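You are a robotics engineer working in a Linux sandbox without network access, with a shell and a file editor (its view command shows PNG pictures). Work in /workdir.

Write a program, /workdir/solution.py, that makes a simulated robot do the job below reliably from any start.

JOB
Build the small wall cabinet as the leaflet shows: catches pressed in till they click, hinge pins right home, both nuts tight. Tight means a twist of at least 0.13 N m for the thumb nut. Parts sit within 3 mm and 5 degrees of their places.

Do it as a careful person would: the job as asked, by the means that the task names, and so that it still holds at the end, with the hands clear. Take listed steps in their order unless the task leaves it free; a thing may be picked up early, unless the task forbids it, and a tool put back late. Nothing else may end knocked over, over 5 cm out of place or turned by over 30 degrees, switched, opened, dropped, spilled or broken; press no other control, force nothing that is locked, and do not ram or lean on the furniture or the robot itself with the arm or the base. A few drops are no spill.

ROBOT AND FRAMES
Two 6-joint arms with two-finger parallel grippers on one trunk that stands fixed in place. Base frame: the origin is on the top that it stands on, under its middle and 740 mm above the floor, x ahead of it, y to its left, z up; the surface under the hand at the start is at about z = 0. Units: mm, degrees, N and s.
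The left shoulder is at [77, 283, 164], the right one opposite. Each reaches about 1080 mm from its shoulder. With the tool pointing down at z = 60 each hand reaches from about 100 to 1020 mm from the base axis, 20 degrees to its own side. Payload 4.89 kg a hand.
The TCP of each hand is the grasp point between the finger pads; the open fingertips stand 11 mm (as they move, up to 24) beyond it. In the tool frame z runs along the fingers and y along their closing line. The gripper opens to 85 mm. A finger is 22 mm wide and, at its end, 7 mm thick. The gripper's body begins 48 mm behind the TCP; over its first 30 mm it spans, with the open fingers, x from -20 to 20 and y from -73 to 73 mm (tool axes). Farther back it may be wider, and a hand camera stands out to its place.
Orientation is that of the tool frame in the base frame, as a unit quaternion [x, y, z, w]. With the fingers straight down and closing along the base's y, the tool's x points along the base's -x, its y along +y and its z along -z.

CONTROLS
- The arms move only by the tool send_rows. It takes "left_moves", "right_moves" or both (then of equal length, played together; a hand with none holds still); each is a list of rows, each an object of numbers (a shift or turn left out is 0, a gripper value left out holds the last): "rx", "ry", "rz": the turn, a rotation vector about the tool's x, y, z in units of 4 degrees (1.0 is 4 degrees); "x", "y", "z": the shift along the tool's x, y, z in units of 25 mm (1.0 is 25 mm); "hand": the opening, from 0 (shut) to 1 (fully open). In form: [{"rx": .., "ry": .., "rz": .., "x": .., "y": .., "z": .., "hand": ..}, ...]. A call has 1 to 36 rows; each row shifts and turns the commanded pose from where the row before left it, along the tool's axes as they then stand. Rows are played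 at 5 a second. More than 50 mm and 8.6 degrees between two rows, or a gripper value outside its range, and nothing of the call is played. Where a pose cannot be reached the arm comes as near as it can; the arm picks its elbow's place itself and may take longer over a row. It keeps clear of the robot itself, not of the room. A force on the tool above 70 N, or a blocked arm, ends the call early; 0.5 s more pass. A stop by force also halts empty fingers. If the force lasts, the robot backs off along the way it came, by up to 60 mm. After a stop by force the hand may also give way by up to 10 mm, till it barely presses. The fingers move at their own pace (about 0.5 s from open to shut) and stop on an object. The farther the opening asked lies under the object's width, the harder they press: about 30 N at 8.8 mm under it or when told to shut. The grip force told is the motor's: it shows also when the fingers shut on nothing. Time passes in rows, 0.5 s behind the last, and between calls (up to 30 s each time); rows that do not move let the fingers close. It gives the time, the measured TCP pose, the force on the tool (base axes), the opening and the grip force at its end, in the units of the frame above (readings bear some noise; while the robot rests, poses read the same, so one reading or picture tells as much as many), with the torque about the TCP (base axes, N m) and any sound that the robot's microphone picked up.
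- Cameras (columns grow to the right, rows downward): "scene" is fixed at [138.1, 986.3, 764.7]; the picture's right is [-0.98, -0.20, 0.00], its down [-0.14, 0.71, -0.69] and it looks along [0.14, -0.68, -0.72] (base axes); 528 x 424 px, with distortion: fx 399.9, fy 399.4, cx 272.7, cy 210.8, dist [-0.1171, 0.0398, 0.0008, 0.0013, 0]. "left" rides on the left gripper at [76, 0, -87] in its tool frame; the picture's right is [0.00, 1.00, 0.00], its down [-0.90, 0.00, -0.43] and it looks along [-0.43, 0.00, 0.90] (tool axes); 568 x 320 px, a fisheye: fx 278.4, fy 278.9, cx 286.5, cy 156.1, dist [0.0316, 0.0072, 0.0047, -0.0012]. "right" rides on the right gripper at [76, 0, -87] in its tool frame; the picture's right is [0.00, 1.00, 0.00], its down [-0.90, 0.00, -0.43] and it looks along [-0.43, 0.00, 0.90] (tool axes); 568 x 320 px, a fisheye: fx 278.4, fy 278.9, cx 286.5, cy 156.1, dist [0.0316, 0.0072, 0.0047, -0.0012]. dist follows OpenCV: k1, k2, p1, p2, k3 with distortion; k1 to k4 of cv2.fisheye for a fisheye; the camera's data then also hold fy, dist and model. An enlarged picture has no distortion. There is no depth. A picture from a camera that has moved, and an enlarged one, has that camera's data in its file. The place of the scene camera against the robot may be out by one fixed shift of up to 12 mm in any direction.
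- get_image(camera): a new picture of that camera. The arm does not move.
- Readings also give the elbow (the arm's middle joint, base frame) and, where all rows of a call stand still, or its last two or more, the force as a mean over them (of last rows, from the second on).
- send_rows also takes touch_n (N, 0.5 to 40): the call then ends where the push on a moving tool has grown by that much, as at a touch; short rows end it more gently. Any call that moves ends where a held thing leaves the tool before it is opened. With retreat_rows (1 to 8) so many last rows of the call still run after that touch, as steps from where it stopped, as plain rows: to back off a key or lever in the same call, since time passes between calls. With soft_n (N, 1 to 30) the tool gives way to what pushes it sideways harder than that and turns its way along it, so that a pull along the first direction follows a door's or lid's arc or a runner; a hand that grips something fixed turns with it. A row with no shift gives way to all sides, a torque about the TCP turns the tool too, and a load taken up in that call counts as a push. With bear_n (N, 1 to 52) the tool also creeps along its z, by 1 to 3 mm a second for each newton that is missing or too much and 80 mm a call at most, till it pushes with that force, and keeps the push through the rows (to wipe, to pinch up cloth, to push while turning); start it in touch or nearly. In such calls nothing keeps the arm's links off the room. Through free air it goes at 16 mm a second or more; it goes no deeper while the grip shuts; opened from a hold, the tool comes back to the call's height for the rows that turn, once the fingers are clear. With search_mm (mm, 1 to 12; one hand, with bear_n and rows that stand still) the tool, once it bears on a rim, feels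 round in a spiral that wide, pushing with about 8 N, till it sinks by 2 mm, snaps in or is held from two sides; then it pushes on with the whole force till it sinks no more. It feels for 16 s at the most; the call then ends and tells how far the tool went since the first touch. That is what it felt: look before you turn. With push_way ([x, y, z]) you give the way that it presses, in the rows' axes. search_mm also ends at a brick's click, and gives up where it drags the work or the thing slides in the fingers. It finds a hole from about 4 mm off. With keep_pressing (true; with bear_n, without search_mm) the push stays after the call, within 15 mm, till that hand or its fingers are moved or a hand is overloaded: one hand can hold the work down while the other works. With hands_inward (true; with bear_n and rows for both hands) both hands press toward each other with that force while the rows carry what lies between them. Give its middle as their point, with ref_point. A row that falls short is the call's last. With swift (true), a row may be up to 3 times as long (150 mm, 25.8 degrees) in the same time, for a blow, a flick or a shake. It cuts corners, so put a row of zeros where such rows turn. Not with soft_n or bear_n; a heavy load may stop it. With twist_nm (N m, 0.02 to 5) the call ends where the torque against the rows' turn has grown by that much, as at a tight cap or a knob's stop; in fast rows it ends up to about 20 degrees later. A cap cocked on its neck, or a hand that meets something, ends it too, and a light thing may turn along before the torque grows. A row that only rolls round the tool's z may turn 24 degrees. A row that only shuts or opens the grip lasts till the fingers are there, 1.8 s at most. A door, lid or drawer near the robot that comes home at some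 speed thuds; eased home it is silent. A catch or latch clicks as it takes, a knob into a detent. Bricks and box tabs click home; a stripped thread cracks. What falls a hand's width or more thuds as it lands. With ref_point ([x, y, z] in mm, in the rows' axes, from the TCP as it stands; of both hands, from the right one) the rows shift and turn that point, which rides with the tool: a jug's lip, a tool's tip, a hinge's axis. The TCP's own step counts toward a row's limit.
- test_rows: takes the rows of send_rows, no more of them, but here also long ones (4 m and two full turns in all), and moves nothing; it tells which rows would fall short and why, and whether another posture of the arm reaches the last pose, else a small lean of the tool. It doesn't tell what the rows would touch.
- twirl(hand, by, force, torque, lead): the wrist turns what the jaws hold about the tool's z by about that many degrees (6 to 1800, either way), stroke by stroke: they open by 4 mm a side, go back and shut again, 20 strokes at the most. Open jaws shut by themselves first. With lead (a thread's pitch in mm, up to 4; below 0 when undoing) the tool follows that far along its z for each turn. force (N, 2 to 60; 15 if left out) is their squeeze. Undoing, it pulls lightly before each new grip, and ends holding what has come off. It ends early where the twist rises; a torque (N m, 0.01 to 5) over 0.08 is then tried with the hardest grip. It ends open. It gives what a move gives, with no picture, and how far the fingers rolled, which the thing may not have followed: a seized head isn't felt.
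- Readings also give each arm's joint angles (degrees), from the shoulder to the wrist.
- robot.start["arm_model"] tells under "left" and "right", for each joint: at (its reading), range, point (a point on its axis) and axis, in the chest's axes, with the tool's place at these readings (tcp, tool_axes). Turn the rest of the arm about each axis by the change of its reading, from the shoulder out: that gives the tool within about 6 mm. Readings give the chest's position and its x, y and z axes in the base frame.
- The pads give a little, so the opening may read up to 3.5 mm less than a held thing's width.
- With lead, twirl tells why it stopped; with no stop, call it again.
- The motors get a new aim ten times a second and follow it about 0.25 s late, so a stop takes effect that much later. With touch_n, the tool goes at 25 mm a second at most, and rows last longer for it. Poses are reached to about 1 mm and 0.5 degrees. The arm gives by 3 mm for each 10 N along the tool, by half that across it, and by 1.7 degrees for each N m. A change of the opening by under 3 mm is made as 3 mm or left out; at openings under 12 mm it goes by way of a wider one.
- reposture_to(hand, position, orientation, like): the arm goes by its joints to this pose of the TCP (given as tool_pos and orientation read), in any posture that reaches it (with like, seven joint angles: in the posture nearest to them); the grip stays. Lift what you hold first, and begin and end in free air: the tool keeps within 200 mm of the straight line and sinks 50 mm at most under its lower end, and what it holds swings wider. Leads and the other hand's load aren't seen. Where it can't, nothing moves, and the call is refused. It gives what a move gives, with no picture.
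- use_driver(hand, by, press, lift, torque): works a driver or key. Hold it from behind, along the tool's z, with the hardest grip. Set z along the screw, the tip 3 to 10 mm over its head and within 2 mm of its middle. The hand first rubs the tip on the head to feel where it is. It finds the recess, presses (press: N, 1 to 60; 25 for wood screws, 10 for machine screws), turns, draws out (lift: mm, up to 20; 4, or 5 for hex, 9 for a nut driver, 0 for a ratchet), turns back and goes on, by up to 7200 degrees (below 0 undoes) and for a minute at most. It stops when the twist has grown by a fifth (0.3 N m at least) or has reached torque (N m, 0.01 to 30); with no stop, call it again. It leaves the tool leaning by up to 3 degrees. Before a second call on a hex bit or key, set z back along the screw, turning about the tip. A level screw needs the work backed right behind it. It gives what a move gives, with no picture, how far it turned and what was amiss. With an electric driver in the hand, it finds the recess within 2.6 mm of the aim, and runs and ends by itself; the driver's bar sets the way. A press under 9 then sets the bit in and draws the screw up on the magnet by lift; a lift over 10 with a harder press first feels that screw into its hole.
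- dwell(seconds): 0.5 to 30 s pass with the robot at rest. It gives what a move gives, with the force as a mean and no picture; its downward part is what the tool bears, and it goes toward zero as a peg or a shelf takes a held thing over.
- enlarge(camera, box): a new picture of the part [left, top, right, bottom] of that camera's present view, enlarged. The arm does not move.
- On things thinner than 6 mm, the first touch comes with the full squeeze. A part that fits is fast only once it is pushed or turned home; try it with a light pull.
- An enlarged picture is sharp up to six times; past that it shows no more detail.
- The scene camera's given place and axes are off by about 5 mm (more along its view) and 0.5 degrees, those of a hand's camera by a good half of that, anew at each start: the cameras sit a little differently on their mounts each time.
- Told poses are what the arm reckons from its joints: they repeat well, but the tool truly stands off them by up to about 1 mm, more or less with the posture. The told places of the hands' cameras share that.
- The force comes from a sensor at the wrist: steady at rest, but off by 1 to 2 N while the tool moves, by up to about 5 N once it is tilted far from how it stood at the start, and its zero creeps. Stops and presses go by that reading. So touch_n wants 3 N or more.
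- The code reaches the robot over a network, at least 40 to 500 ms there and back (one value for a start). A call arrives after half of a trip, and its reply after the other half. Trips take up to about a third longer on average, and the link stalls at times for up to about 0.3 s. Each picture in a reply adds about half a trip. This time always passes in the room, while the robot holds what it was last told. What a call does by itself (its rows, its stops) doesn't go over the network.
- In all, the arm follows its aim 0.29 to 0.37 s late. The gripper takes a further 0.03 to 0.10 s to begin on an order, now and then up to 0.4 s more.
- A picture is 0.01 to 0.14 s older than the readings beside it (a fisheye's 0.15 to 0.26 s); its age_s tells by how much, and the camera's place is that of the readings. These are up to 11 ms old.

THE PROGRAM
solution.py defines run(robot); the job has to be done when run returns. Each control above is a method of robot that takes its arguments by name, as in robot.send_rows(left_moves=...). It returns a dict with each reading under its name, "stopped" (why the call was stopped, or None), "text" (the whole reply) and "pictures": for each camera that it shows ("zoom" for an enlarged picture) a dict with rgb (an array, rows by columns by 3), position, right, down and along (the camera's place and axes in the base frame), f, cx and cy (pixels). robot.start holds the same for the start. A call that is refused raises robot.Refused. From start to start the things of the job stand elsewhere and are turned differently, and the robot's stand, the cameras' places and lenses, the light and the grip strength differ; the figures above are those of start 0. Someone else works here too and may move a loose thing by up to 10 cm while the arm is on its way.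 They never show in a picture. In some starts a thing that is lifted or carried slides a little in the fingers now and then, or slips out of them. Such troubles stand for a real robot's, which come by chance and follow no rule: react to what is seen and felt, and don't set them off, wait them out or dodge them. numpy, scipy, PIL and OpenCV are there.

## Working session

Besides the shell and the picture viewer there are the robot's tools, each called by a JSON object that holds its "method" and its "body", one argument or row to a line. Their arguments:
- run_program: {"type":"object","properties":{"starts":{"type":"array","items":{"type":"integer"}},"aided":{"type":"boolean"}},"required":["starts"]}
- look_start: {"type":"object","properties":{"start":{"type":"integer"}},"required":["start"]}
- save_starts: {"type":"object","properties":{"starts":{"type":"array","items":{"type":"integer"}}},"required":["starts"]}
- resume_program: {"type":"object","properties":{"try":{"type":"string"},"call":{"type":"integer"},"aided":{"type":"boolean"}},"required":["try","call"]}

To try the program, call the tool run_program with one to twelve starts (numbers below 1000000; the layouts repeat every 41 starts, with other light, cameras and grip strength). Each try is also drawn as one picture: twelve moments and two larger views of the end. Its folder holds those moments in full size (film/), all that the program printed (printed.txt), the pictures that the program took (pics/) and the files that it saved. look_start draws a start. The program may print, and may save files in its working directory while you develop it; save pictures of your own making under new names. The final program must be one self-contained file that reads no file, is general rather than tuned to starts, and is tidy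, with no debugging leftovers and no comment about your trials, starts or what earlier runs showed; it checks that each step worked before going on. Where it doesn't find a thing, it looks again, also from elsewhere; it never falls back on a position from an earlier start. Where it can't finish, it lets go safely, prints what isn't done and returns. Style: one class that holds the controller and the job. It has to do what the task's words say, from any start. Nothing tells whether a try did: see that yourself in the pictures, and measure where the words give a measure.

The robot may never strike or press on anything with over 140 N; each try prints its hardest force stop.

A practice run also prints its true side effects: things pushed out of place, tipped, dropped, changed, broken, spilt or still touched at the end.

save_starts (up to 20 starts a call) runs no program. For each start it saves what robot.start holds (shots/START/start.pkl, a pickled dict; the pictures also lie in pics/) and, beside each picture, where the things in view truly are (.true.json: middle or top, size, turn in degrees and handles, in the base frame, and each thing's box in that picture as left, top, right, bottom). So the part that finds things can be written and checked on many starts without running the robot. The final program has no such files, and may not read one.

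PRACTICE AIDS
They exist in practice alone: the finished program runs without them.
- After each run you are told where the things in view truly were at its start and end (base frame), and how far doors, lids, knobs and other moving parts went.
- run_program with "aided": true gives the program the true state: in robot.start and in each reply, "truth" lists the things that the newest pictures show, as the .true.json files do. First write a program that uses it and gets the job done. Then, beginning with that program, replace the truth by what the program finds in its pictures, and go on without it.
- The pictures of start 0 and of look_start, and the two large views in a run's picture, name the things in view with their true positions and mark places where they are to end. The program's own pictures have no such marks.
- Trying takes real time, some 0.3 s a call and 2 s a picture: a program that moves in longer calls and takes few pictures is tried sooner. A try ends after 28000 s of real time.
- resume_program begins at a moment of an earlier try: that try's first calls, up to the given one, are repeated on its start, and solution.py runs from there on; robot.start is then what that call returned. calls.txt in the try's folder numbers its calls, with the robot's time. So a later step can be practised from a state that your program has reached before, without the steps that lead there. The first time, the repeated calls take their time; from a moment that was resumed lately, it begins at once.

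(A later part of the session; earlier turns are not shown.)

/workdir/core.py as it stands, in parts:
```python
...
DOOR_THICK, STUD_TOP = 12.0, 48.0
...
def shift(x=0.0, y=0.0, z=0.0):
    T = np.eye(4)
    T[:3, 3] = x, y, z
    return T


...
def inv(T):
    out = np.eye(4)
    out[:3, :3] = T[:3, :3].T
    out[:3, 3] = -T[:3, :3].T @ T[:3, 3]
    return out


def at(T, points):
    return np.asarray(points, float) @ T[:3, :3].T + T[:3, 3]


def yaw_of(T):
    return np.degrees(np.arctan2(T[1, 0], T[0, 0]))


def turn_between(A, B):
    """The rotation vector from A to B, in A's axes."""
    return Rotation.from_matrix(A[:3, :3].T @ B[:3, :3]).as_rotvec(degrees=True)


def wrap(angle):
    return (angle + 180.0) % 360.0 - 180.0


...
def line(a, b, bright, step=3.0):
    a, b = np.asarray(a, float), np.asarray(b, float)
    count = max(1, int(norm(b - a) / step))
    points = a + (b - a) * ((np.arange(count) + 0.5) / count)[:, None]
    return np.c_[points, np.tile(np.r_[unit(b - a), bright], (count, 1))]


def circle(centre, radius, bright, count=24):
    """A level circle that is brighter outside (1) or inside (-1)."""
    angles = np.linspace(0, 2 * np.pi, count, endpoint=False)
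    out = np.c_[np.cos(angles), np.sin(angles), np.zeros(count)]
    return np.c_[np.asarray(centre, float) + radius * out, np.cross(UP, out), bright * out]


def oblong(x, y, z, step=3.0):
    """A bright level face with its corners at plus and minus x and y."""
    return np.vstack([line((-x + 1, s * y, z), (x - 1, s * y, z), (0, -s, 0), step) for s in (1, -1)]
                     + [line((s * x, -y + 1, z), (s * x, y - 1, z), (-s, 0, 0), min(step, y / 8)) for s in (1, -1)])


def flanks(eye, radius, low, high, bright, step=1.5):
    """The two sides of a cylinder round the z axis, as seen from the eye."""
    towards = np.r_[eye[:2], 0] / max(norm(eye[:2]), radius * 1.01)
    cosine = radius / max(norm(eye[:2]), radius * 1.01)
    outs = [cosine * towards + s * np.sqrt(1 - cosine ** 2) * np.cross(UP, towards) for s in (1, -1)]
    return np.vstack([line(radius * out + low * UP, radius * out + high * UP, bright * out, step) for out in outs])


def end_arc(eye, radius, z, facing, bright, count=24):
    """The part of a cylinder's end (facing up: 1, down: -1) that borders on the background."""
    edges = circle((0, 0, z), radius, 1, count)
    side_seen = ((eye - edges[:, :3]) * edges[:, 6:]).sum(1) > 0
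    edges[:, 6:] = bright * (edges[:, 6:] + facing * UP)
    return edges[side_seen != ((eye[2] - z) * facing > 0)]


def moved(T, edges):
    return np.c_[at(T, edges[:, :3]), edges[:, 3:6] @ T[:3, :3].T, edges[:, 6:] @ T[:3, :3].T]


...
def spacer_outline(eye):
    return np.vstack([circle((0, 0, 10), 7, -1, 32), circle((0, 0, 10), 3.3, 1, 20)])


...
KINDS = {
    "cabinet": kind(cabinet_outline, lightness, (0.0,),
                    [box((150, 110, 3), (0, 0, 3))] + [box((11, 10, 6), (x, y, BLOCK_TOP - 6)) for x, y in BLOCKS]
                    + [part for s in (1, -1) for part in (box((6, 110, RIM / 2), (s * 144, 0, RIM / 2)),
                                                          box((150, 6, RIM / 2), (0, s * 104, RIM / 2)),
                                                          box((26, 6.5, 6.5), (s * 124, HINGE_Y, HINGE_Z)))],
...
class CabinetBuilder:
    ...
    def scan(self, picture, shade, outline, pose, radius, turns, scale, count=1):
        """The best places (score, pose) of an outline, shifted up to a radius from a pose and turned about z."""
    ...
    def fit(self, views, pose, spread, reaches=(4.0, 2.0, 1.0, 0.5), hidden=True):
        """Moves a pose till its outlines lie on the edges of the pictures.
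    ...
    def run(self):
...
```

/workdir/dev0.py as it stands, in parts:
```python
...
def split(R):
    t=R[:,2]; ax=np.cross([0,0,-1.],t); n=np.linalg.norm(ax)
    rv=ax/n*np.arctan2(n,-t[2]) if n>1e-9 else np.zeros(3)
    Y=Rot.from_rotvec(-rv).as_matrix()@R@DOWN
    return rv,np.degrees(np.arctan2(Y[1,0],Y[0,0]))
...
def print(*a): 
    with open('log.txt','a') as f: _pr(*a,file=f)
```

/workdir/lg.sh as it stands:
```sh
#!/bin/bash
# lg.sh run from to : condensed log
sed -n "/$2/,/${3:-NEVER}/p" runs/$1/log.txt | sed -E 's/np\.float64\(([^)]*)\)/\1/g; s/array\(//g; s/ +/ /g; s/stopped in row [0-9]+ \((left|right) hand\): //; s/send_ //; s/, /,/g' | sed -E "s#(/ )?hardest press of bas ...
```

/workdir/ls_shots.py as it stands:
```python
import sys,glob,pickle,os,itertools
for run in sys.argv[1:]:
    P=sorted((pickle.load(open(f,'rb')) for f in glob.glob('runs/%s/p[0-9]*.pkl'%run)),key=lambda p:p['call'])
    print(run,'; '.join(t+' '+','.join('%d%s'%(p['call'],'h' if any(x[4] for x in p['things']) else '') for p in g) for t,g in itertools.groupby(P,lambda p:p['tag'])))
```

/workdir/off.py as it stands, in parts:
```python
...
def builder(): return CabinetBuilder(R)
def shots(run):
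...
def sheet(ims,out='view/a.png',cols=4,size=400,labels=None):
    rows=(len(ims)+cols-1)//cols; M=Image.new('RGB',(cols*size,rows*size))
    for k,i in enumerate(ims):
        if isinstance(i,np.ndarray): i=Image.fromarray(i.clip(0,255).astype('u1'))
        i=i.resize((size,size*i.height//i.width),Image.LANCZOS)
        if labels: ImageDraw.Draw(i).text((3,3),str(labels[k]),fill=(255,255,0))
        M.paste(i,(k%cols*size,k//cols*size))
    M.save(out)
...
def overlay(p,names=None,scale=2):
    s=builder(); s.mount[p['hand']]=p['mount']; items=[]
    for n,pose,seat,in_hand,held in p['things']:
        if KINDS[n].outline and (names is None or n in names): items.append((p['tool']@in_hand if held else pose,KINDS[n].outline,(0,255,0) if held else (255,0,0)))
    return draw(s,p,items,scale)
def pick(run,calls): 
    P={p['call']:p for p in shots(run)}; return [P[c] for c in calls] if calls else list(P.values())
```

View /workdir/view/a.png

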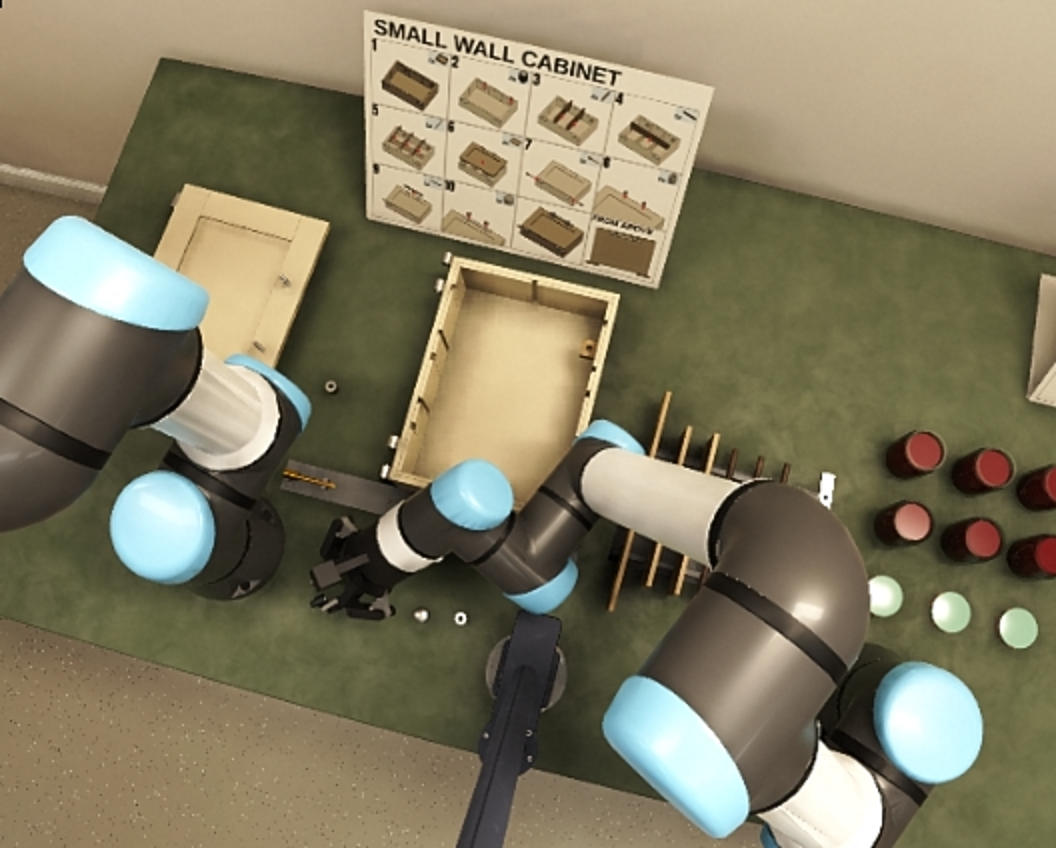

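```bash
cd /workdir && for n in 0 3 9 15 18; do echo "--- $n"; W=150 ./lg.sh 023_start$n "== spacer 1" "== clearing" | grep -v "examine\|cabinet \|touch; $\| grip [0-9]\| test " | sed -E 's/ F \[[^]]*\] T \[[^]]*\]//; s/the commanded pose is now the measured one//; s/bear_n=8.0 search_mm=3.5//; s/by=1200 force=15 torque=0.17 lead=1.0//' | head -40; done
```

```text
--- 0
== spacer 1 at call 443,763 s,cpu 94
#446 pick spacer right 852 lean 0 at [-0. 0. 20.]
#466 short 36.94
 #467 810s r  [499.5,200.1,127.1] w 14.1 | the right tool went since the first touch: [-1.
#468 short 0.94 [ 1.85 1.43 -0.95]
== spacer 2 at call 472,816 s,cpu 96
#478 pick spacer left 852 lean 0 at [-0. 0. 20.]
#494 short 0.17
== pull bar at call 498,865 s,cpu 97
#500 pick bar right 881 lean 0 at [25. 0. 21.]
#520 short 15.56
 #521 922s r  [493.5,168.5,157.1] w 16.0 | the right tool went since the first touch: [-2
#522 short 15.16 [ -1.92 2.74 -15.15]
 #523 941s r  [491.9,170.7,157.0] w 16.0 | the right tool went since the first touch: [-1.
#524 short 15.06 [ -3.82 4.49 -15.05]
#525 SETBACK pull bar the bar did not go in
#533 short -0.57
== nut 1 at call 537,957 s,cpu 100
#539 pick nut right 881 lean 0 at [-0. 0. 19.]
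#557 short 9.06
 #558 1005s r  [500.6,197.6,155.2] w 19.2 | the right tool went since the first touch: [0
#558 felt [-1.9 -0.86 -4.26]
 #559 1066s twirl r  [501.1,197.5,153.2] w 28.9 | fingers rolled: 1090.0 / 
 #560 1136s twirl r  [500.4,196.4,150.1] w 28.9 | fingers rolled: 1080.0 / 
 #561 1155s twirl r  [500.4,196.4,150.5] w 28.9 | fingers rolled: 1.0 / strok
#561 end [-0.69 -0.81 0.44]
== nut 2 at call 565,1159 s,cpu 102
#569 pick nut right 881 lean 0 at [-0. 0. 19.]
#585 short 6.6
 #586 1206s r  [487.0,102.2,155.6] w 19.2 | the right tool went since the first touch: [-1
#586 felt [-0.1 1.55 -4.1 ]
 #587 1267s twirl r  [487.9,102.4,153.7] w 28.9 | fingers rolled: 1090.0 /
 #588 1350s twirl r  [487.3,101.7,152.1] w 28.9 | fingers rolled: 1037.0 / 
#588 end [ 0.34 1.19 -0.6 ]
== clearing the left hand at call 592,1354 s,cpu 104
--- 3
== spacer 1 at call 489,1044 s,cpu 104
#492 pick spacer right 852 lean 0 at [-0. 0. 20.]
#508 short 0.71
== spacer 2 at call 512,1090 s,cpu 106
#514 pick spacer right 840 lean 0 at [-0. 0. 20.]
#530 short 0.84
== pull bar at call 534,1132 s,cpu 107
#544 pick bar right 751 lean 35 at [60. 0. 23.]
#564 down -0.25
#568 pick bar right 887 lean 0 at [-0. 0. 21.]
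#584 short -0.37
== nut 1 at call 588,1232 s,cpu 114
#593 pick nut left 881 lean 0 at [-0. 0. 19.]
#609 short 5.72
 #610 1303s l  [473.6,24.8,154.5] w 19.2 | the left tool went since the first touch: [-0
#610 felt [ 0.11 -0.53 -2.12]
 #611 1364s twirl l  [473.3,26.1,152.1] w 28.8 | fingers rolled: 990.0 / stro
 #612 1425s twirl l  [474.2,25.6,149.5] w 28.8 | fingers rolled: 900.0 / s
 #613 1468s twirl l  [474.2,25.8,149.7] w 28.8 | fingers rolled: 293.0 / str
#613 end [1.17 0.02 2.68]
== nut 2 at call 617,1473 s,cpu 117
#619 pick nut left 875 lean 0 at [-0. 0. 19.]
#635 short 7.61
 #636 1525s l  [469.6,-58.1,149.6] w 19.2 | the left tool went since the first touch: [0.6
#636 felt [1.49 0.48 2.39]
 #637 1562s twirl l  [471.3,-60.9,149.5] w 0.0 | heard: thud / fingers roll
#637 end [-1.21 2.33 2.5 ]
== clearing the left hand at call 641,1567 s,cpu 118
--- 9
== spacer 1 at call 386,664 s,cpu 82
#388 pick spacer left 852 lean 0 at [-0. 0. 20.]
#404 short 0.36
== spacer 2 at call 408,700 s,cpu 83
#413 pick spacer right 852 lean 0 at [-0. 0. 20.]
#429 short 0.26
== pull bar at call 433,743 s,cpu 85
#439 pick bar left 874 lean 0 at [68. 0. 21.]
#459 short 0.2
== nut 1 at call 463,802 s,cpu 87
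#468 pick nut right 875 lean 0 at [-0. 0. 19.]
#485 short 7.89
 #486 854s r  [480.9,293.0,152.0] w 20.0 | the right tool went since the first touch: [1
#486 felt [ 2.99 -2.19 0.11]
 #487 885s twirl r  [483.4,292.8,149.4] w 5.6 | heard: thud / fingers rolled
#487 end [ 3.15 -4.7 2.71]
== nut 2 at call 491,889 s,cpu 89
#493 pick nut right 881 lean 0 at [-0. 0. 19.]
#510 short 5.7
 #511 936s r  [477.9,199.3,157.1] w 19.2 | the right tool went since the first touch: [-
#511 felt [ 0.22 0.55 -4.6 ]
 #512 996s twirl r  [477.9,199.9,154.5] w 30.0 | fingers rolled: 1090.0 / st
 #513 1055s twirl r  [477.4,199.6,152.1] w 28.9 | fingers rolled: 900.0 / 
 #514 1088s twirl r  [477.6,199.3,151.7] w 28.9 | fingers rolled: 181.0 / 
#514 end [0.23 0.85 0.8 ]
== clearing the left hand at call 518,1092 s,cpu 91
--- 15
== spacer 1 at call 514,952 s,cpu 139
#516 pick spacer left 852 lean 0 at [-0. 0. 20.]
#532 short 0.04
== spacer 2 at call 536,988 s,cpu 141
#539 pick spacer right 841 lean 0 at [-0. 0. 20.]
#562 short -0.01
== pull bar at call 566,1041 s,cpu 143
#572 pick bar left 854 lean 0 at [25. 0. 21.]
#588 short 0.98
== nut 1 at call 592,1098 s,cpu 146
#600 pick nut right 865 lean 0 at [-0. 0. 19.]
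#619 short 5.85
 #620 1180s r  [486.0,208.1,155.1] w 19.6 | the right tool went since the first touch: [-
#620 felt [-0.19 0.08 -2.15]
 #621 1241s twirl r  [486.2,207.0,152.4] w 29.9 | fingers rolled: 1090.0 /
 #622 1310s twirl r  [485.8,206.5,150.4] w 28.8 | fingers rolled: 1080.0 /
 #623 1330s twirl r  [485.9,206.6,150.4] w 28.8 | fingers rolled: 1.0 / str
#623 end [1.31 0.17 2.55]
== nut 2 at call 627,1334 s,cpu 155
#629 pick nut right 857 lean 0 at [-0. 0. 19.]
#645 short 5.69
 #646 1380s r  [485.3,110.6,155.0] w 19.1 | the right tool went since the first touch: 
#646 felt [ 0.4 0.27 -2.48]
 #647 1441s twirl r  [485.5,111.4,152.3] w 28.8 | fingers rolled: 1100.0 /
 #648 1526s twirl r  [486.0,111.2,149.2] w 28.8 | fingers rolled: 1039.0 /
#648 end [-0.24 -0.42 3.31]
== clearing the left hand at call 652,1530 s,cpu 157
--- 18
== spacer 1 at call 465,820 s,cpu 97
#467 pick spacer left 843 lean 0 at [-0. 0. 20.]
#483 short -0.51
== spacer 2 at call 487,856 s,cpu 99
#503 pick spacer right 786 lean 35 at [-8. 0. 18.]
#504 SETBACK spacer 2 the spacer was not where it had been seen
#531 pick spacer left 766 lean 35 at [-8. 0. 18.]
#532 SETBACK spacer 2 the spacer was not where it had been seen
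#576 pick spacer left 766 lean 35 at [-8. 0. 18.]
#577 SETBACK spacer 2 the spacer was not where it had been seen
#619 SETBACK spacer 2 no spacer was found
== pull bar at call 620,1198 s,cpu 222
#622 pick bar right 887 lean 0 at [-0. 0. 21.]
#638 short -0.38
== nut 1 at call 642,1234 s,cpu 224
#645 pick nut left 880 lean 0 at [-0. 0. 19.]
#664 short 4.94
 #665 1296s l  [507.5,275.3,154.5] w 19.2 | the left tool went since the first touch: [-0
#665 felt [-0.27 -0.17 -1.24]
 #666 1363s twirl l  [508.4,275.0,151.9] w 29.3 | fingers rolled: 970.0 / str
 #667 1423s twirl l  [507.9,275.4,151.9] w 29.3 | fingers rolled: 900.0 / stro
 #668 1464s twirl l  [507.5,275.9,150.8] w 28.8 | fingers rolled: 303.0 / stro
#668 end [ 0.31 -0.05 2.46]
== nut 2 at call 672,1468 s,cpu 227
#677 pick nut right 881 lean 0 at [-0. 0. 19.]
#693 short 5.63
 #694 1523s r  [526.3,182.4,154.4] w 19.7 | the right tool went since the first touch: [
#694 felt [-0.19 0.33 -1.73]
 #695 1587s twirl r  [526.7,180.8,151.5] w 30.0 | fingers rolled: 1110.0 / s
 #696 1646s twirl r  [526.0,181.8,149.2] w 29.3 | fingers rolled: 900.0 / s
 #697 1703s twirl r  [525.6,181.2,148.1] w 28.8 | fingers rolled: 463.0 / st
#697 end [0.83 1.26 4.57]
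== clearing the left hand at call 701,1707 s,cpu 229
```

```bash
cd /workdir && for a in "0:spacer 1" "0:pull bar" "0:nut 1" "3:nut 2" "9:nut 1" "9:nut 2"; do n=${a%%:*}; t=${a#*:}; echo $a; ./lg.sh 023_start$n "== $t" "short" | grep "cabinet" | head -3; done; grep -h "#636 \|#610 " runs/023_start3/log.txt | cut -d'|' -f2 | cut -c1-300; grep -h "#588 \|#561 " runs/023_start0/log.txt | cut -d'|' -f2 | cut -c1-400; python3 ls_shots.py runs/023_start9 | tail -22 | cut -c1-100
```

```text
0:spacer 1
#461 cabinet 0.71 0.96 [405.92 165.51 -0.96] -97.23
0:pull bar
#513 cabinet 0.7 0.97 [403.54 152.86 -0.83] -97.04
0:nut 1
#550 cabinet 0.7 0.97 [404.23 158.7 -1.08] -97.06
3:nut 2
#630 cabinet 0.66 0.94 [381.86 -6.48 -0.03] -93.19
9:nut 1
#480 cabinet 0.71 0.95 [387.92 250.04 -0.01] -91.03
9:nut 2
#505 cabinet 0.74 0.9 [391.32 252.62 0.3 ] -93.23
 the left tool went since the first touch: [-0.4, -0.1, -3.5]
#610   felt [ 0.11 -0.53 -2.12]
 the left tool went since the first touch: [0.6, 1.2, -9.9]
#636   felt [1.49 0.48 2.39]
 fingers rolled: 1.0 / strokes: 2 / stopped: the twist at the wrist rose to the torque asked for
#561   end [-0.69 -0.81  0.44]
 fingers rolled: 1037.0 / strokes: 9 / stopped: the twist at the wrist rose to the torque asked for
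#588   end [ 0.34  1.19 -0.6 ]
runs/023_start9 
```

```bash
cd /workdir && cat > z.py <<'E'
from off import *
# z.py cols size run:calls[:names] : overlay with the pose known AFTER the picture (taken from next picture)
ims=[];labs=[]
for a in sys.argv[3:]:
    run,c,*nm=a.split(':'); run=glob.glob('runs/'+run)[0]; P=shots(run)
    for k,p in enumerate(P):
        if str(p['call']) in c.split(','):
            q=dict(p,things=P[min(k+1,len(P)-1)]['things']); ims.append(overlay(q,nm[0].split(',') if nm else None)); labs.append('%s #%d %s'%(run[5:],p['call'],p['tag']))
sheet(ims,cols=int(sys.argv[1]),size=int(sys.argv[2]),labels=labs)
E
python3 z.py 3 620 023_start0:311,461,462,513:door,spacer,pin,bar 023_start9:480,481:door,nut,bar
```

```text
(no output)
```

View /workdir/view/a.png

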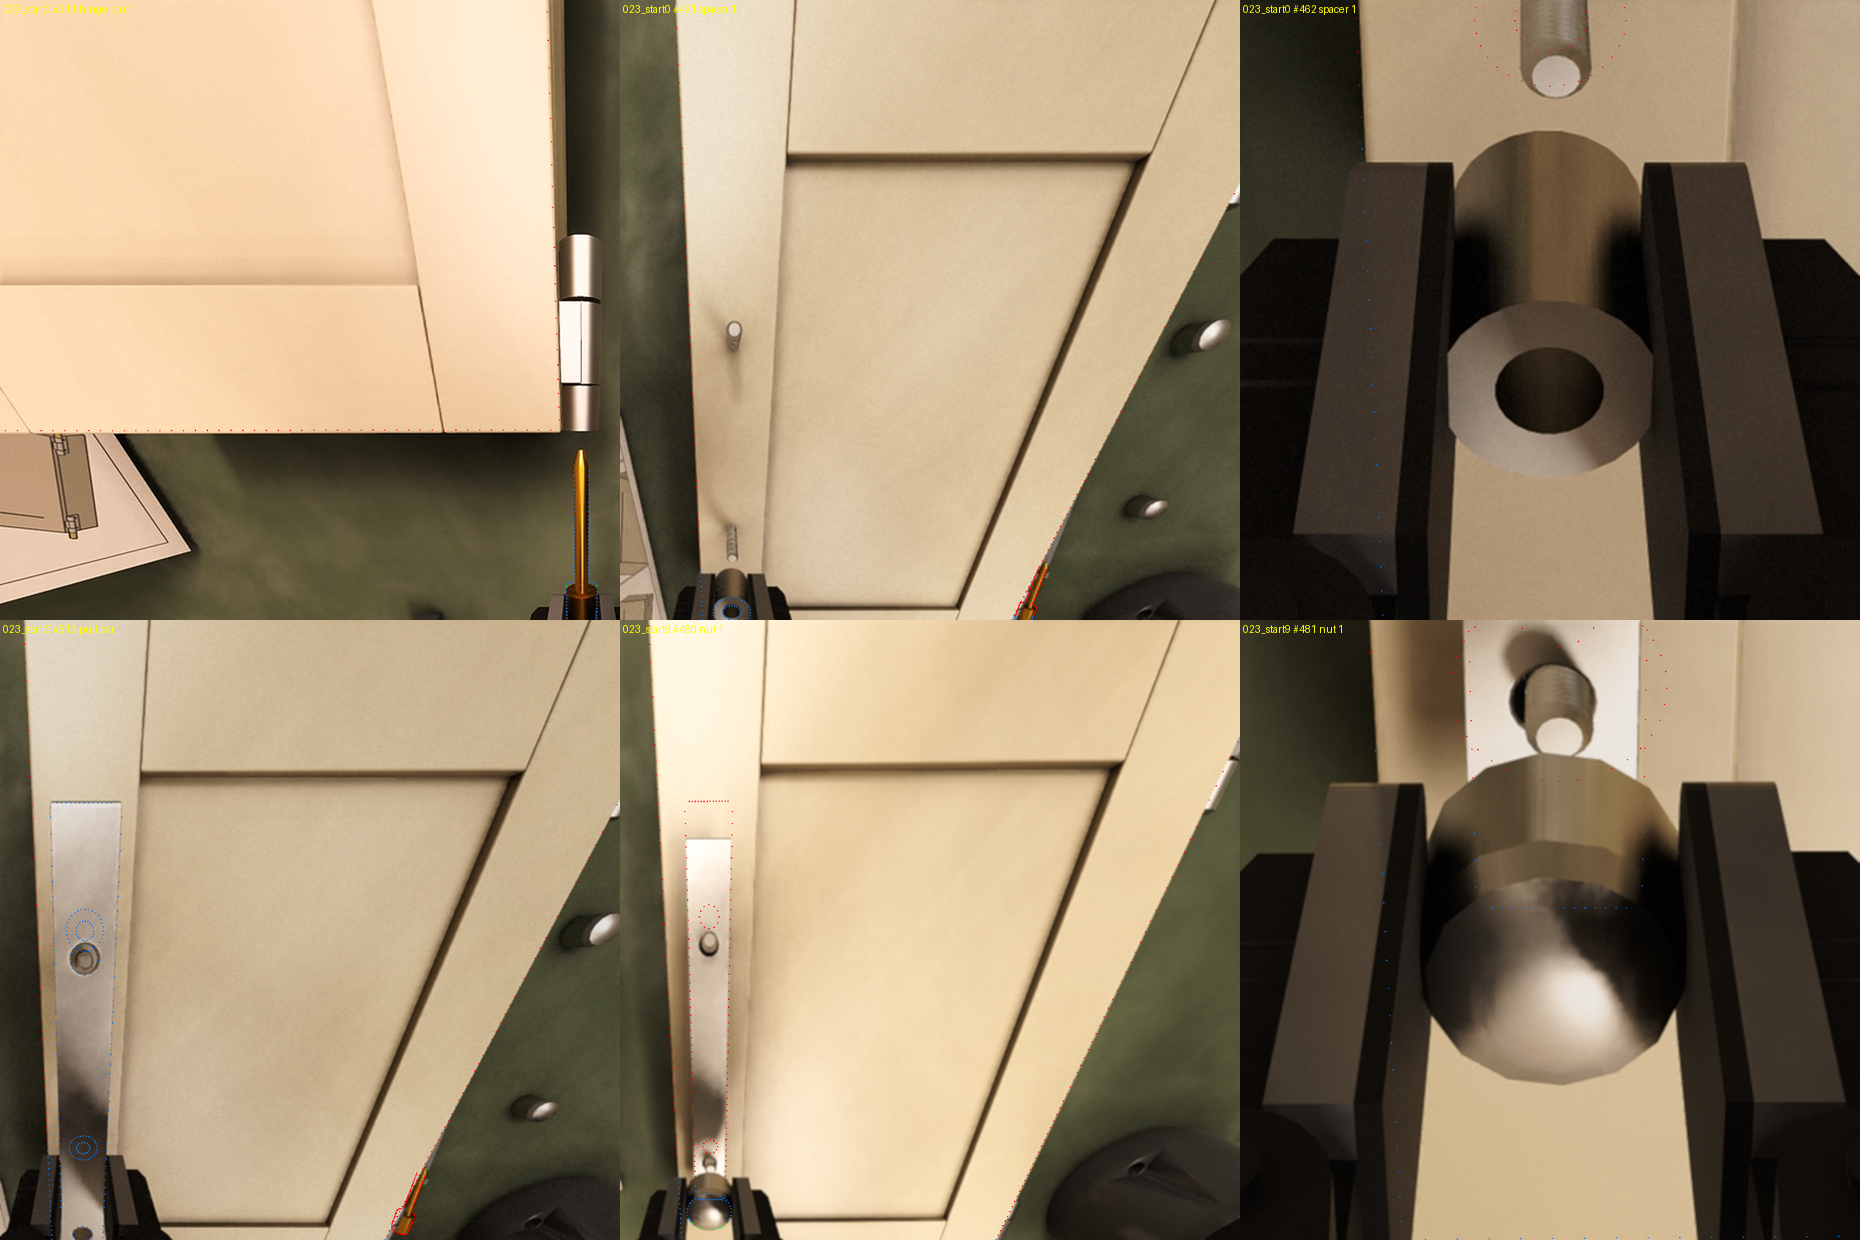

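```bash
cd /workdir && for n in 5 14; do W=140 ./lg.sh 023_start$n "== door" "SETBACK" | grep -v " test "; done; python3 - <<'E'
from off import *
ims=[];labs=[]
for run,cs in ((18,[504,532]),):
    for p in pick('runs/023_start%d'%run,cs): ims.append(overlay(p,['spacer'])); labs.append('%d #%d'%(run,p['call']))
for run,k in ((5,[1,2,3]),(14,[1])):
    P=[p for p in shots('runs/023_start%d'%run) if p['tag']=='door']
    for i in k: ims.append(overlay(P[i],['cabinet'])); labs.append('%d #%d'%(run,P[i]['call']))
sheet(ims,cols=3,size=520,labels=labs)
E
```

```text
== door at call 324,716 s,cpu 72
#326 pick door left 882 lean 0 at [48. 90. 38.]
#327 door examine [(2.5,0.99,[414.3,532.8,30.8]),171.8,0.0)]
#332 grip 5.5 [ 0.5 -0.2 0.1] [ 0.31 -0.14 0.1 ]
#335 held door 0.5 0.95 [1.49 1.53 0.98] [ 1.07 -0.32 -0.21]
#341 held door 0.57 0.81 [-0.16 -1.28 0.19] [ 0.4 0.09 -1.33]
#342 cabinet 0.68 0.96 [350.75 176.56 0.26] 4.33
#345 held door 0.52 0.82 [ 1.79 -0.14 -0.08] [ 0.07 -0.01 -1.19]
#347 held door 0.51 0.87 [-2. 0.01 0.47] [ 0.14 0.07 -0.11]
#349 held door 0.51 0.87 [ 2.05 0.04 -0.52] [-0.16 -0.06 -0.09]
 #353 794s l touch_n=5 [387.3,270.7,126.0] F [-0.6,0.2,-1.2] T [-0.09,0.02,0.0] w 5.5 | touch; 
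#353 short 3.71 [-0.6 0.2 -1.2] [-0.09 0.02 0. ]
 #358 805s l touch_n=5 [389.2,270.0,126.0] F [-0.3,-0.5,-1.4] T [0.02,-0.01,0.0] w 5.5 | touch; 
#358 short 3.71 [-0.3 -0.5 -1.4] [ 0.02 -0.01 0. ]
 #363 816s l touch_n=5 [386.8,270.2,125.7] F [-0.3,-0.4,-1.1] T [0.05,-0.03,0.0] w 5.5 | touch; 
#363 short 3.41 [-0.3 -0.4 -1.1] [ 0.05 -0.03 0. ]
#364 SETBACK door the door's knuckles did not go between the cabinet's
== door at call 323,657 s,cpu 107
#325 pick door left 887 lean 0 at [-48. 90. 38.]
#326 door examine [(1.0,0.95,[366.4,526. ,30.2]),176.9,0.0)]
#331 grip 5.6 [-2.2 1.4 0.8] [-0.36 0.47 0.29]
#334 held door 0.45 0.93 [ 1.34 2.43 -0.09] [0.64 0.38 0.27]
#337 held door 0.5 0.68 [ 1.69 0.13 -0.04] [ 0.03 0.33 -0.32]
#337 SETBACK door the door could not be measured in the hand
```

View /workdir/view/a.png

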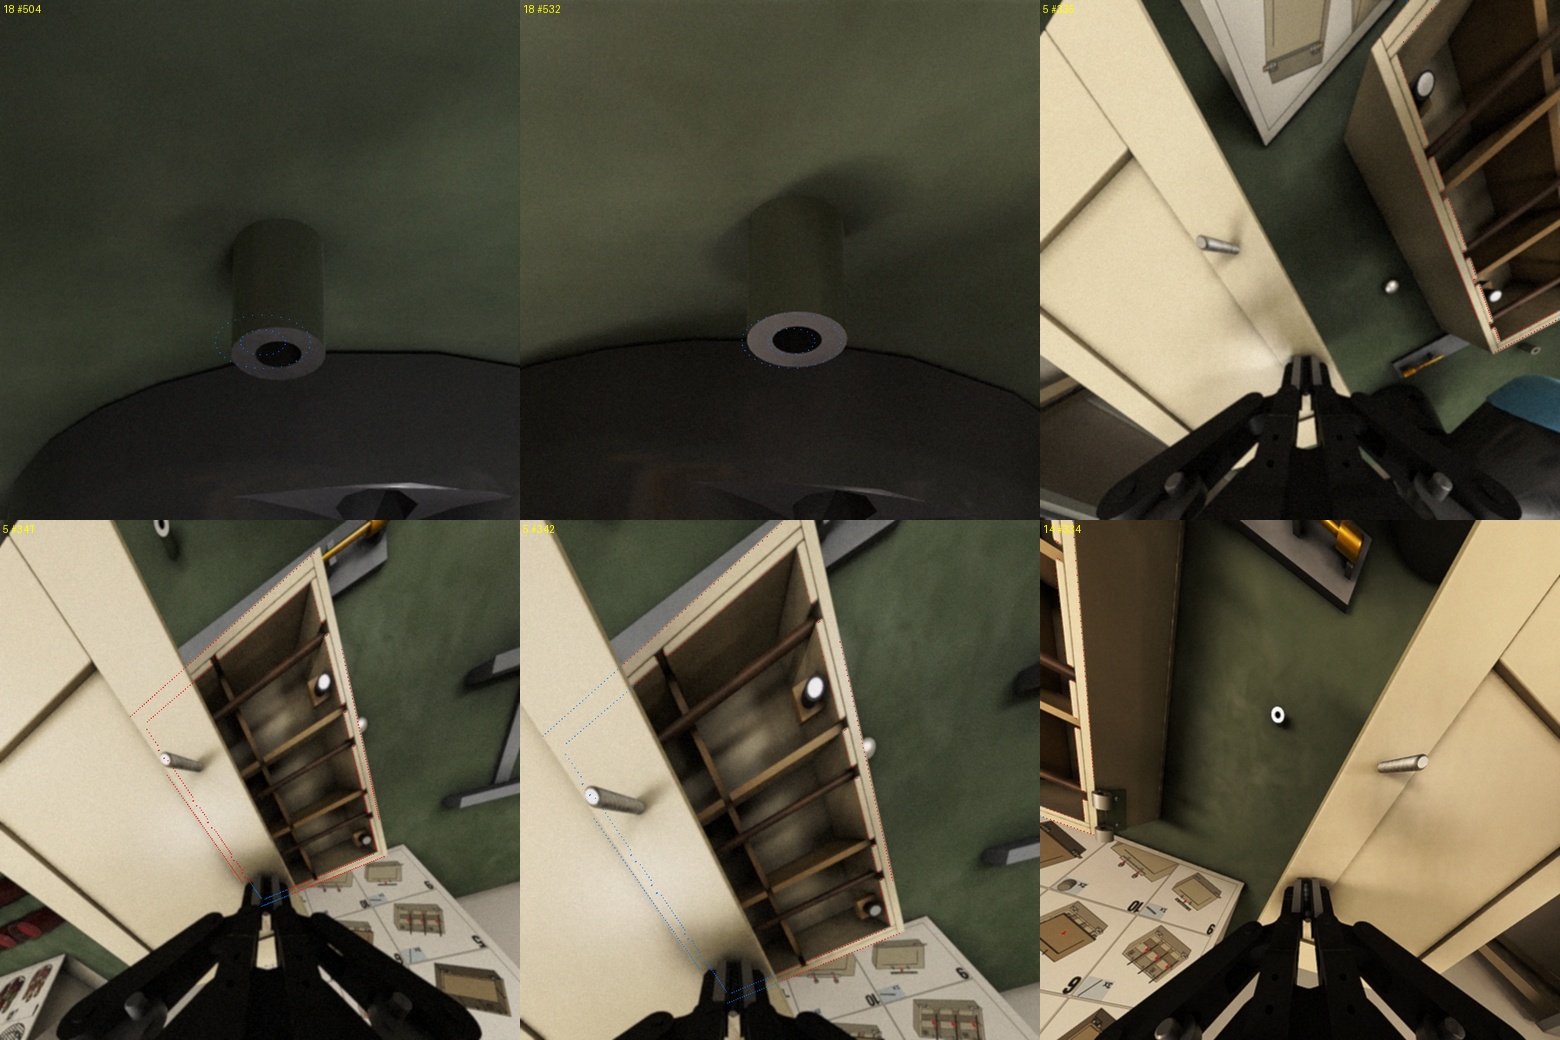

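```bash
cd /workdir && cat > t7.py <<'E'
from off import *
def face(eye):
    edges = oblong(150, 110, DOOR_THICK, 4.0)
    outside = -((eye - edges[:, :3]) * edges[:, 6:]).sum(1) / max(eye[2] - DOOR_THICK, 1)
    recess = oblong(110, 70, DOOR_THICK, 4.0); recess[:,6:]*=-1
    return np.vstack([edges[(outside < -0.01) | (outside > 0.25)], recess])
def studs(eye,which):
    out=[]
    for x,y in which:
        T=shift(x,y,STUD_TOP); e=at(inv(T),eye)
        out.append(moved(T,np.vstack([flanks(e,2.9,-32,-2,1,1.0)])))
    return np.vstack(out)
s=builder()
for n in (0,1,3,4,5,9,14,15,18,23,25,28):
    P=[p for p in shots('runs/023_start%d'%n) if p['tag']=='door']
    H=[p for p in P if any(t[4] for t in p['things']) and p['f']<200]
    ih=[t[3] for t in H[0]['things'] if t[4]][0]; st=at(inv(ih),(0,0,18)); stud=shift(*st); far=[(-np.sign(st[0])*48,90)]
    out=[]
    for p in H[:6]:
        s.mount[p['hand']]=p['mount']
        res=[]
        for o in (lambda e:moved(inv(stud),np.vstack([face(at(stud,e)),studs(at(stud,e),far)])),lambda e:moved(inv(stud),studs(at(stud,e),far))):
            G=p['tool']@ih@stud
            if not res: sc,T0=s.scan(p,lightness,lambda e:moved(inv(stud),face(at(stud,e))),G,0.1,np.arange(-20,20.1),1.5)[0]
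            T,sh=s.fit([(p,lightness,o)],T0 if not res else T,(.3,.3,.5,.6,.6,2) if not res else (0,0,0,0,0,1),(3,1.5,.7,.4))
            res.append((sh,(inv(G)@T)[:3,3],turn_between(G,T),wrap(yaw_of(T)-yaw_of(p['things'][0][1]))))
        out.append('%.2f %.2f %s %s'%(sc,res[0][0],res[0][1].round(1),res[0][2].round(2))+' stud %.2f rel %.2f'%(res[1][2][2],res[0][3]))
    print(n,st.round(1)); print('  '+'\n  '.join(out[:1]+out[2:5:2]+out[5:]))
E
python3 t7.py
```

```text
Traceback (most recent call last):
  File "/workdir/t7.py", line 17, in <module>
    ih=[t[3] for t in H[0]['things'] if t[4]][0]; st=at(inv(ih),(0,0,18)); stud=shift(*st); far=[(-np.sign(st[0])*48,90)]
                      ~^^^
IndexError: list index out of range
```

```bash
cd /workdir && sed -i "s/H=\[p for p in P if any(t\[4\] for t in p\['things'\]) and p\['f'\]<200\]/H=[p for p in P if not any(t[4] for t in p['things']) and p['width']<7]/; s/for t in H\[0\]\['things'\] if t\[4\]\]/for t in H[0]['things'] if t[0]=='door']/" t7.py && python3 t7.py
```

```text
0 [-48.2  89.9  20.1]
  0.25 0.95 [-0.3  0.2 -0.3] [0.83 0.22 0.14] stud 0.10 rel -90.57
  0.20 0.98 [-0.3  0.1 -0.2] [ 1.17 -0.3   3.77] stud 3.76 rel 1.48
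  0.21 0.97 [-0.3  0.1 -0.2] [ 1.18 -0.31  3.95] stud 3.94 rel 0.20
  0.19 0.97 [-0.3  0.1 -0.2] [ 1.18 -0.31  4.  ] stud 3.99 rel 0.74
1 [48.1 89.9 20.1]
  0.55 0.82 [ 0.2  0.  -0.1] [ 0.55 -0.35 -0.13] stud -0.13 rel -89.88
  0.51 0.91 [ 0.2 -0.  -0.2] [ 0.81  0.38 -8.36] stud -8.36 rel 0.21
3 [-47.8  90.1  19.8]
  0.16 0.94 [-0.   0.4 -0.8] [0.72 0.41 0.31] stud 0.32 rel -113.26
  0.12 0.92 [ 0.1  0.4 -0.6] [ 1.17 -0.42  6.57] stud 6.59 rel 1.28
  0.11 0.91 [ 0.   0.4 -0.8] [0.67 0.4  9.54] stud 9.59 rel 3.60
  0.18 0.92 [-0.   0.4 -0.8] [ 0.65  0.49 10.11] stud 10.14 rel 1.07
4 [-47.9  90.   20.4]
  0.24 0.49 [ 0.3  0.2 -0.1] [ 0.87 -1.94  5.2 ] stud 5.44 rel -63.17
  0.07 0.08 [-0.   0.  -0.1] [ 0.51 -0.05 11.94] stud 11.95 rel 9.38
  0.07 0.69 [-0.1  0.  -0.6] [1.15 1.29 8.84] stud 8.82 rel 6.11
  0.14 0.42 [-0.   0.  -0.2] [ 1.31  0.29 11.47] stud 9.64 rel 3.15
5 [47.8 90.1 20.1]
  0.22 0.53 [-0.2  0.2 -0.2] [ 0.92  1.6  -4.44] stud -4.66 rel 163.34
  0.18 0.95 [-0.1  0.1 -0.4] [ 1.18  0.   -3.  ] stud -3.00 rel -1.67
  0.19 0.93 [-0.1  0.1 -0.4] [ 1.18  0.04 -3.22] stud -3.23 rel 0.05
  0.25 0.95 [-0.2  0.2 -0.4] [  0.51  -1.29 -10.05] stud -10.05 rel -6.61
9 [48.1 89.9 20.3]
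  0.48 0.69 [-0.   0.  -0.4] [ 0.61 -0.28 -0.31] stud -0.31 rel -78.85
  0.50 0.92 [ 0.2  0.3 -0.5] [ 1.03  0.89 -7.34] stud -7.34 rel -0.03
14 [-48.4  89.8  19.9]
  0.22 0.92 [ 0.1  0.4 -0.6] [0.76 0.3  0.79] stud 0.82 rel -2.13
  0.18 0.29 [ 0.2  0.1 -0.1] [ 0.83 -1.07  6.81] stud 6.95 rel 6.62
  0.18 0.43 [ 0.3  0.2 -0.1] [ 1.   -2.13  6.52] stud 7.04 rel 6.84
  0.17 0.25 [ 0.2  0.1 -0.1] [ 0.86 -1.09  6.87] stud 6.98 rel 7.19
15 [48.3 89.8 19.7]
  0.49 0.81 [ 0.5 -0.1 -0.3] [ 0.84 -0.09 -0.45] stud -0.45 rel -71.97
  0.22 0.22 [ 0.1 -0.1  0.1] [-0.51  0.18 -9.52] stud -9.52 rel -6.09
  0.22 0.21 [-0.  -0.1 -0.2] [ 0.15  0.75 -9.97] stud -9.97 rel 0.37
  0.33 0.37 [-0.2  0.2 -0.2] [  0.37   0.58 -10.84] stud -10.84 rel 0.24
18 [48.2 89.9 20.6]
  0.44 0.83 [-0.2  0.2 -0. ] [ 0.96 -0.26 -0.13] stud -0.13 rel -81.15
  0.43 0.96 [-0.2  0.2 -0.2] [ 1.17  0.14 -2.57] stud -2.57 rel 0.28
23 [-48.2  89.9  19.7]
  0.22 0.53 [ 0.2  0.2 -0.1] [ 0.94 -1.81  5.19] stud 5.40 rel -70.68
  0.16 0.95 [-0.   0.3 -0.6] [0.97 0.08 2.44] stud 2.45 rel 0.87
25 [-48.2  89.9  20.4]
  0.18 0.95 [-0.1  0.2 -0.2] [1.06 0.24 0.28] stud 0.29 rel -87.20
  0.18 0.94 [-0.1  0.2 -0.1] [ 1.24 -0.03  1.75] stud 1.75 rel 1.79
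  0.18 0.94 [-0.1  0.2 -0.1] [ 1.23 -0.03  1.77] stud 1.76 rel 1.00
28 [-48.5  89.7  19.5]
  0.22 0.95 [-0.3  0.2 -0.3] [0.67 0.21 0.36] stud 0.35 rel -108.77
  0.20 0.95 [-0.2  0.1 -0.1] [ 0.9  -0.05  2.56] stud 2.55 rel 1.03
```

```bash
cd /workdir && cat > t8.py <<'E'
from off import *
def upright(r,lo,hi): 
    return lambda eye: np.vstack([end_arc(eye,r,lo,-1,0,48),end_arc(eye,r,hi,1,0,48)])
def top_edges(L,h,z):
    return lambda eye: np.vstack([line((a*16,b*h,z),(a*(L-1),b*h,z),(0,0,0),2.0) for a in (1,-1) for b in (1,-1)]+[line((a*L,-h+.6,z),(a*L,h-.6,z),(0,0,0),.3) for a in (1,-1)])
def front(o,ih):
    def f(eye):
        e=o(eye); p=at(ih,e[:,:3]); return e[(p[:,0]>13)|(np.abs(p[:,1])<4.5)&(np.abs(p[:,0])<13)&(W>11)]
    return f
O={'spacer':lambda eye:np.vstack([spacer_outline(eye)*(1,1,1,1,1,1,0,0,0),end_arc(eye,6.95,-10,-1,0,48)]),
   'nut':lambda eye:end_arc(eye,9.8,-8.5,-1,0,64),
   'standing catch':lambda eye:circle((0,0,9.5),7,0,48),
   'pin':KINDS['pin'].outline,'shelf':top_edges(102,3,36),'divider':top_edges(142,3,29),'bar':bar_outline,'rail':KINDS['rail'].outline}
s=builder(); res={}
for n in (0,1,3,4,5,9,14,15,18,23,25,28):
    P=shots('runs/023_start%d'%n)
    for k,p in enumerate(P):
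        h=[t for t in p['things'] if t[4]]
        if not h or not k or P[k-1]['call']!=p['call']-1 or h[0][0] not in O: continue
        name,ih=h[0][0],h[0][3]; s.mount[p['hand']]=p['mount']; W=p['width']
        A=inv(ih)@shift(*at(ih,(0,0,0))*0)  # tool in part
        o=front(O[name],ih); oo=lambda eye:moved(ih,o(at(inv(ih),eye)))
        small=name in('spacer','nut','standing catch')
        C=shift(0,0,15); o2=lambda eye:moved(inv(C),oo(at(C,eye)))
        T,sh=s.fit([(p,KINDS[name].shade if name in('pin','rail') else lightness,o2)],p['tool']@C,(0,.5,4,0,0,0) if small else (2,.5,4,0,2,.5),(3,1.5,.7,.4),hidden=False)
        D=inv(p['tool']@C)@T; res.setdefault(name,[]).append((n,sh,*D[:3,3],*turn_between(np.eye(4),D)[1:]))
for k,v in res.items():
    v=np.array(v); m=np.median(v[:,1:],0); print(k,len(v),'med',m,'mad',np.median(np.abs(v[:,1:]-m),0))
    for r in v:
        if np.abs(r[2:]-m[1:]).max()>1.6: print('   ',r.round(1))
E
python3 t8.py
```

```text
standing catch 23 med [ 0.41  0.    0.   -0.11  0.    0.  ] mad [0.05 0.   0.02 0.5  0.   0.  ]
    [23.   0.5  0.  -0.1 -3.3  0.   0. ]
    [23.   0.5 -0.   0.1 -1.9  0.   0. ]
shelf 24 med [ 0.91 -0.13 -0.04 -0.73  0.38  0.03] mad [0.02 0.17 0.01 0.4  0.08 0.04]
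    [ 3.   0.9 -0.6  0.1 -2.4  0.9 -0. ]
divider 12 med [ 0.83  0.34 -0.06  0.43 -0.04  0.02] mad [0.05 0.53 0.09 0.72 0.32 0.08]
    [ 5.   0.9 -0.3 -0.2 -1.8 -0.3  0.1]
rail 36 med [ 0.88  1.07 -0.08  3.29 -0.38  0.03] mad [0.01 0.25 0.04 0.81 0.19 0.02]
    [ 0.   0.9  0.2 -0.1  0.7  0.1  0.1]
    [ 0.   0.9  0.3 -0.1  0.4 -0.2  0. ]
    [ 0.   0.9  0.2 -0.   0.4  0.1  0. ]
    [ 9.   0.9  1.4 -0.1  5.  -0.8  0.1]
spacer 17 med [ 1.    0.    0.02 -0.13  0.    0.  ] mad [0.   0.   0.02 0.37 0.   0.  ]
bar 9 med [ 0.56  0.33 -0.02  1.25 -0.11  0.  ] mad [0.1  0.34 0.09 0.71 0.25 0.09]
    [ 5.   0.8  0.3 -0.2  3.5 -1.4  0.1]
nut 17 med [ 1.    0.    0.03 -0.09  0.    0.  ] mad [0.   0.   0.08 0.32 0.   0.  ]
pin 3 med [ 0.78 -2.89  0.05  2.96 -3.04  0.06] mad [0.09 0.3  0.05 0.58 0.57 0.04]
```

```bash
cd /workdir && python3 - <<'E'
from off import *
ims=[];labs=[]
for n in (5,14):
    P=shots('runs/023_start%d'%n)
    for k,p in enumerate(P):
        h=[t for t in p['things'] if t[4]]
        if h and h[0][0]=='pin' and P[k-1]['call']==p['call']-1: ims.append(overlay(p,['pin'])); labs.append('%d #%d'%(n,p['call']))
P=pick('runs/023_start5',[455,509,479]); ims+=[overlay(p,['pin']) for p in P]; labs+=['455','509','479']
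sheet(ims,cols=3,size=600,labels=labs)
E
```

```text
(no output)
```

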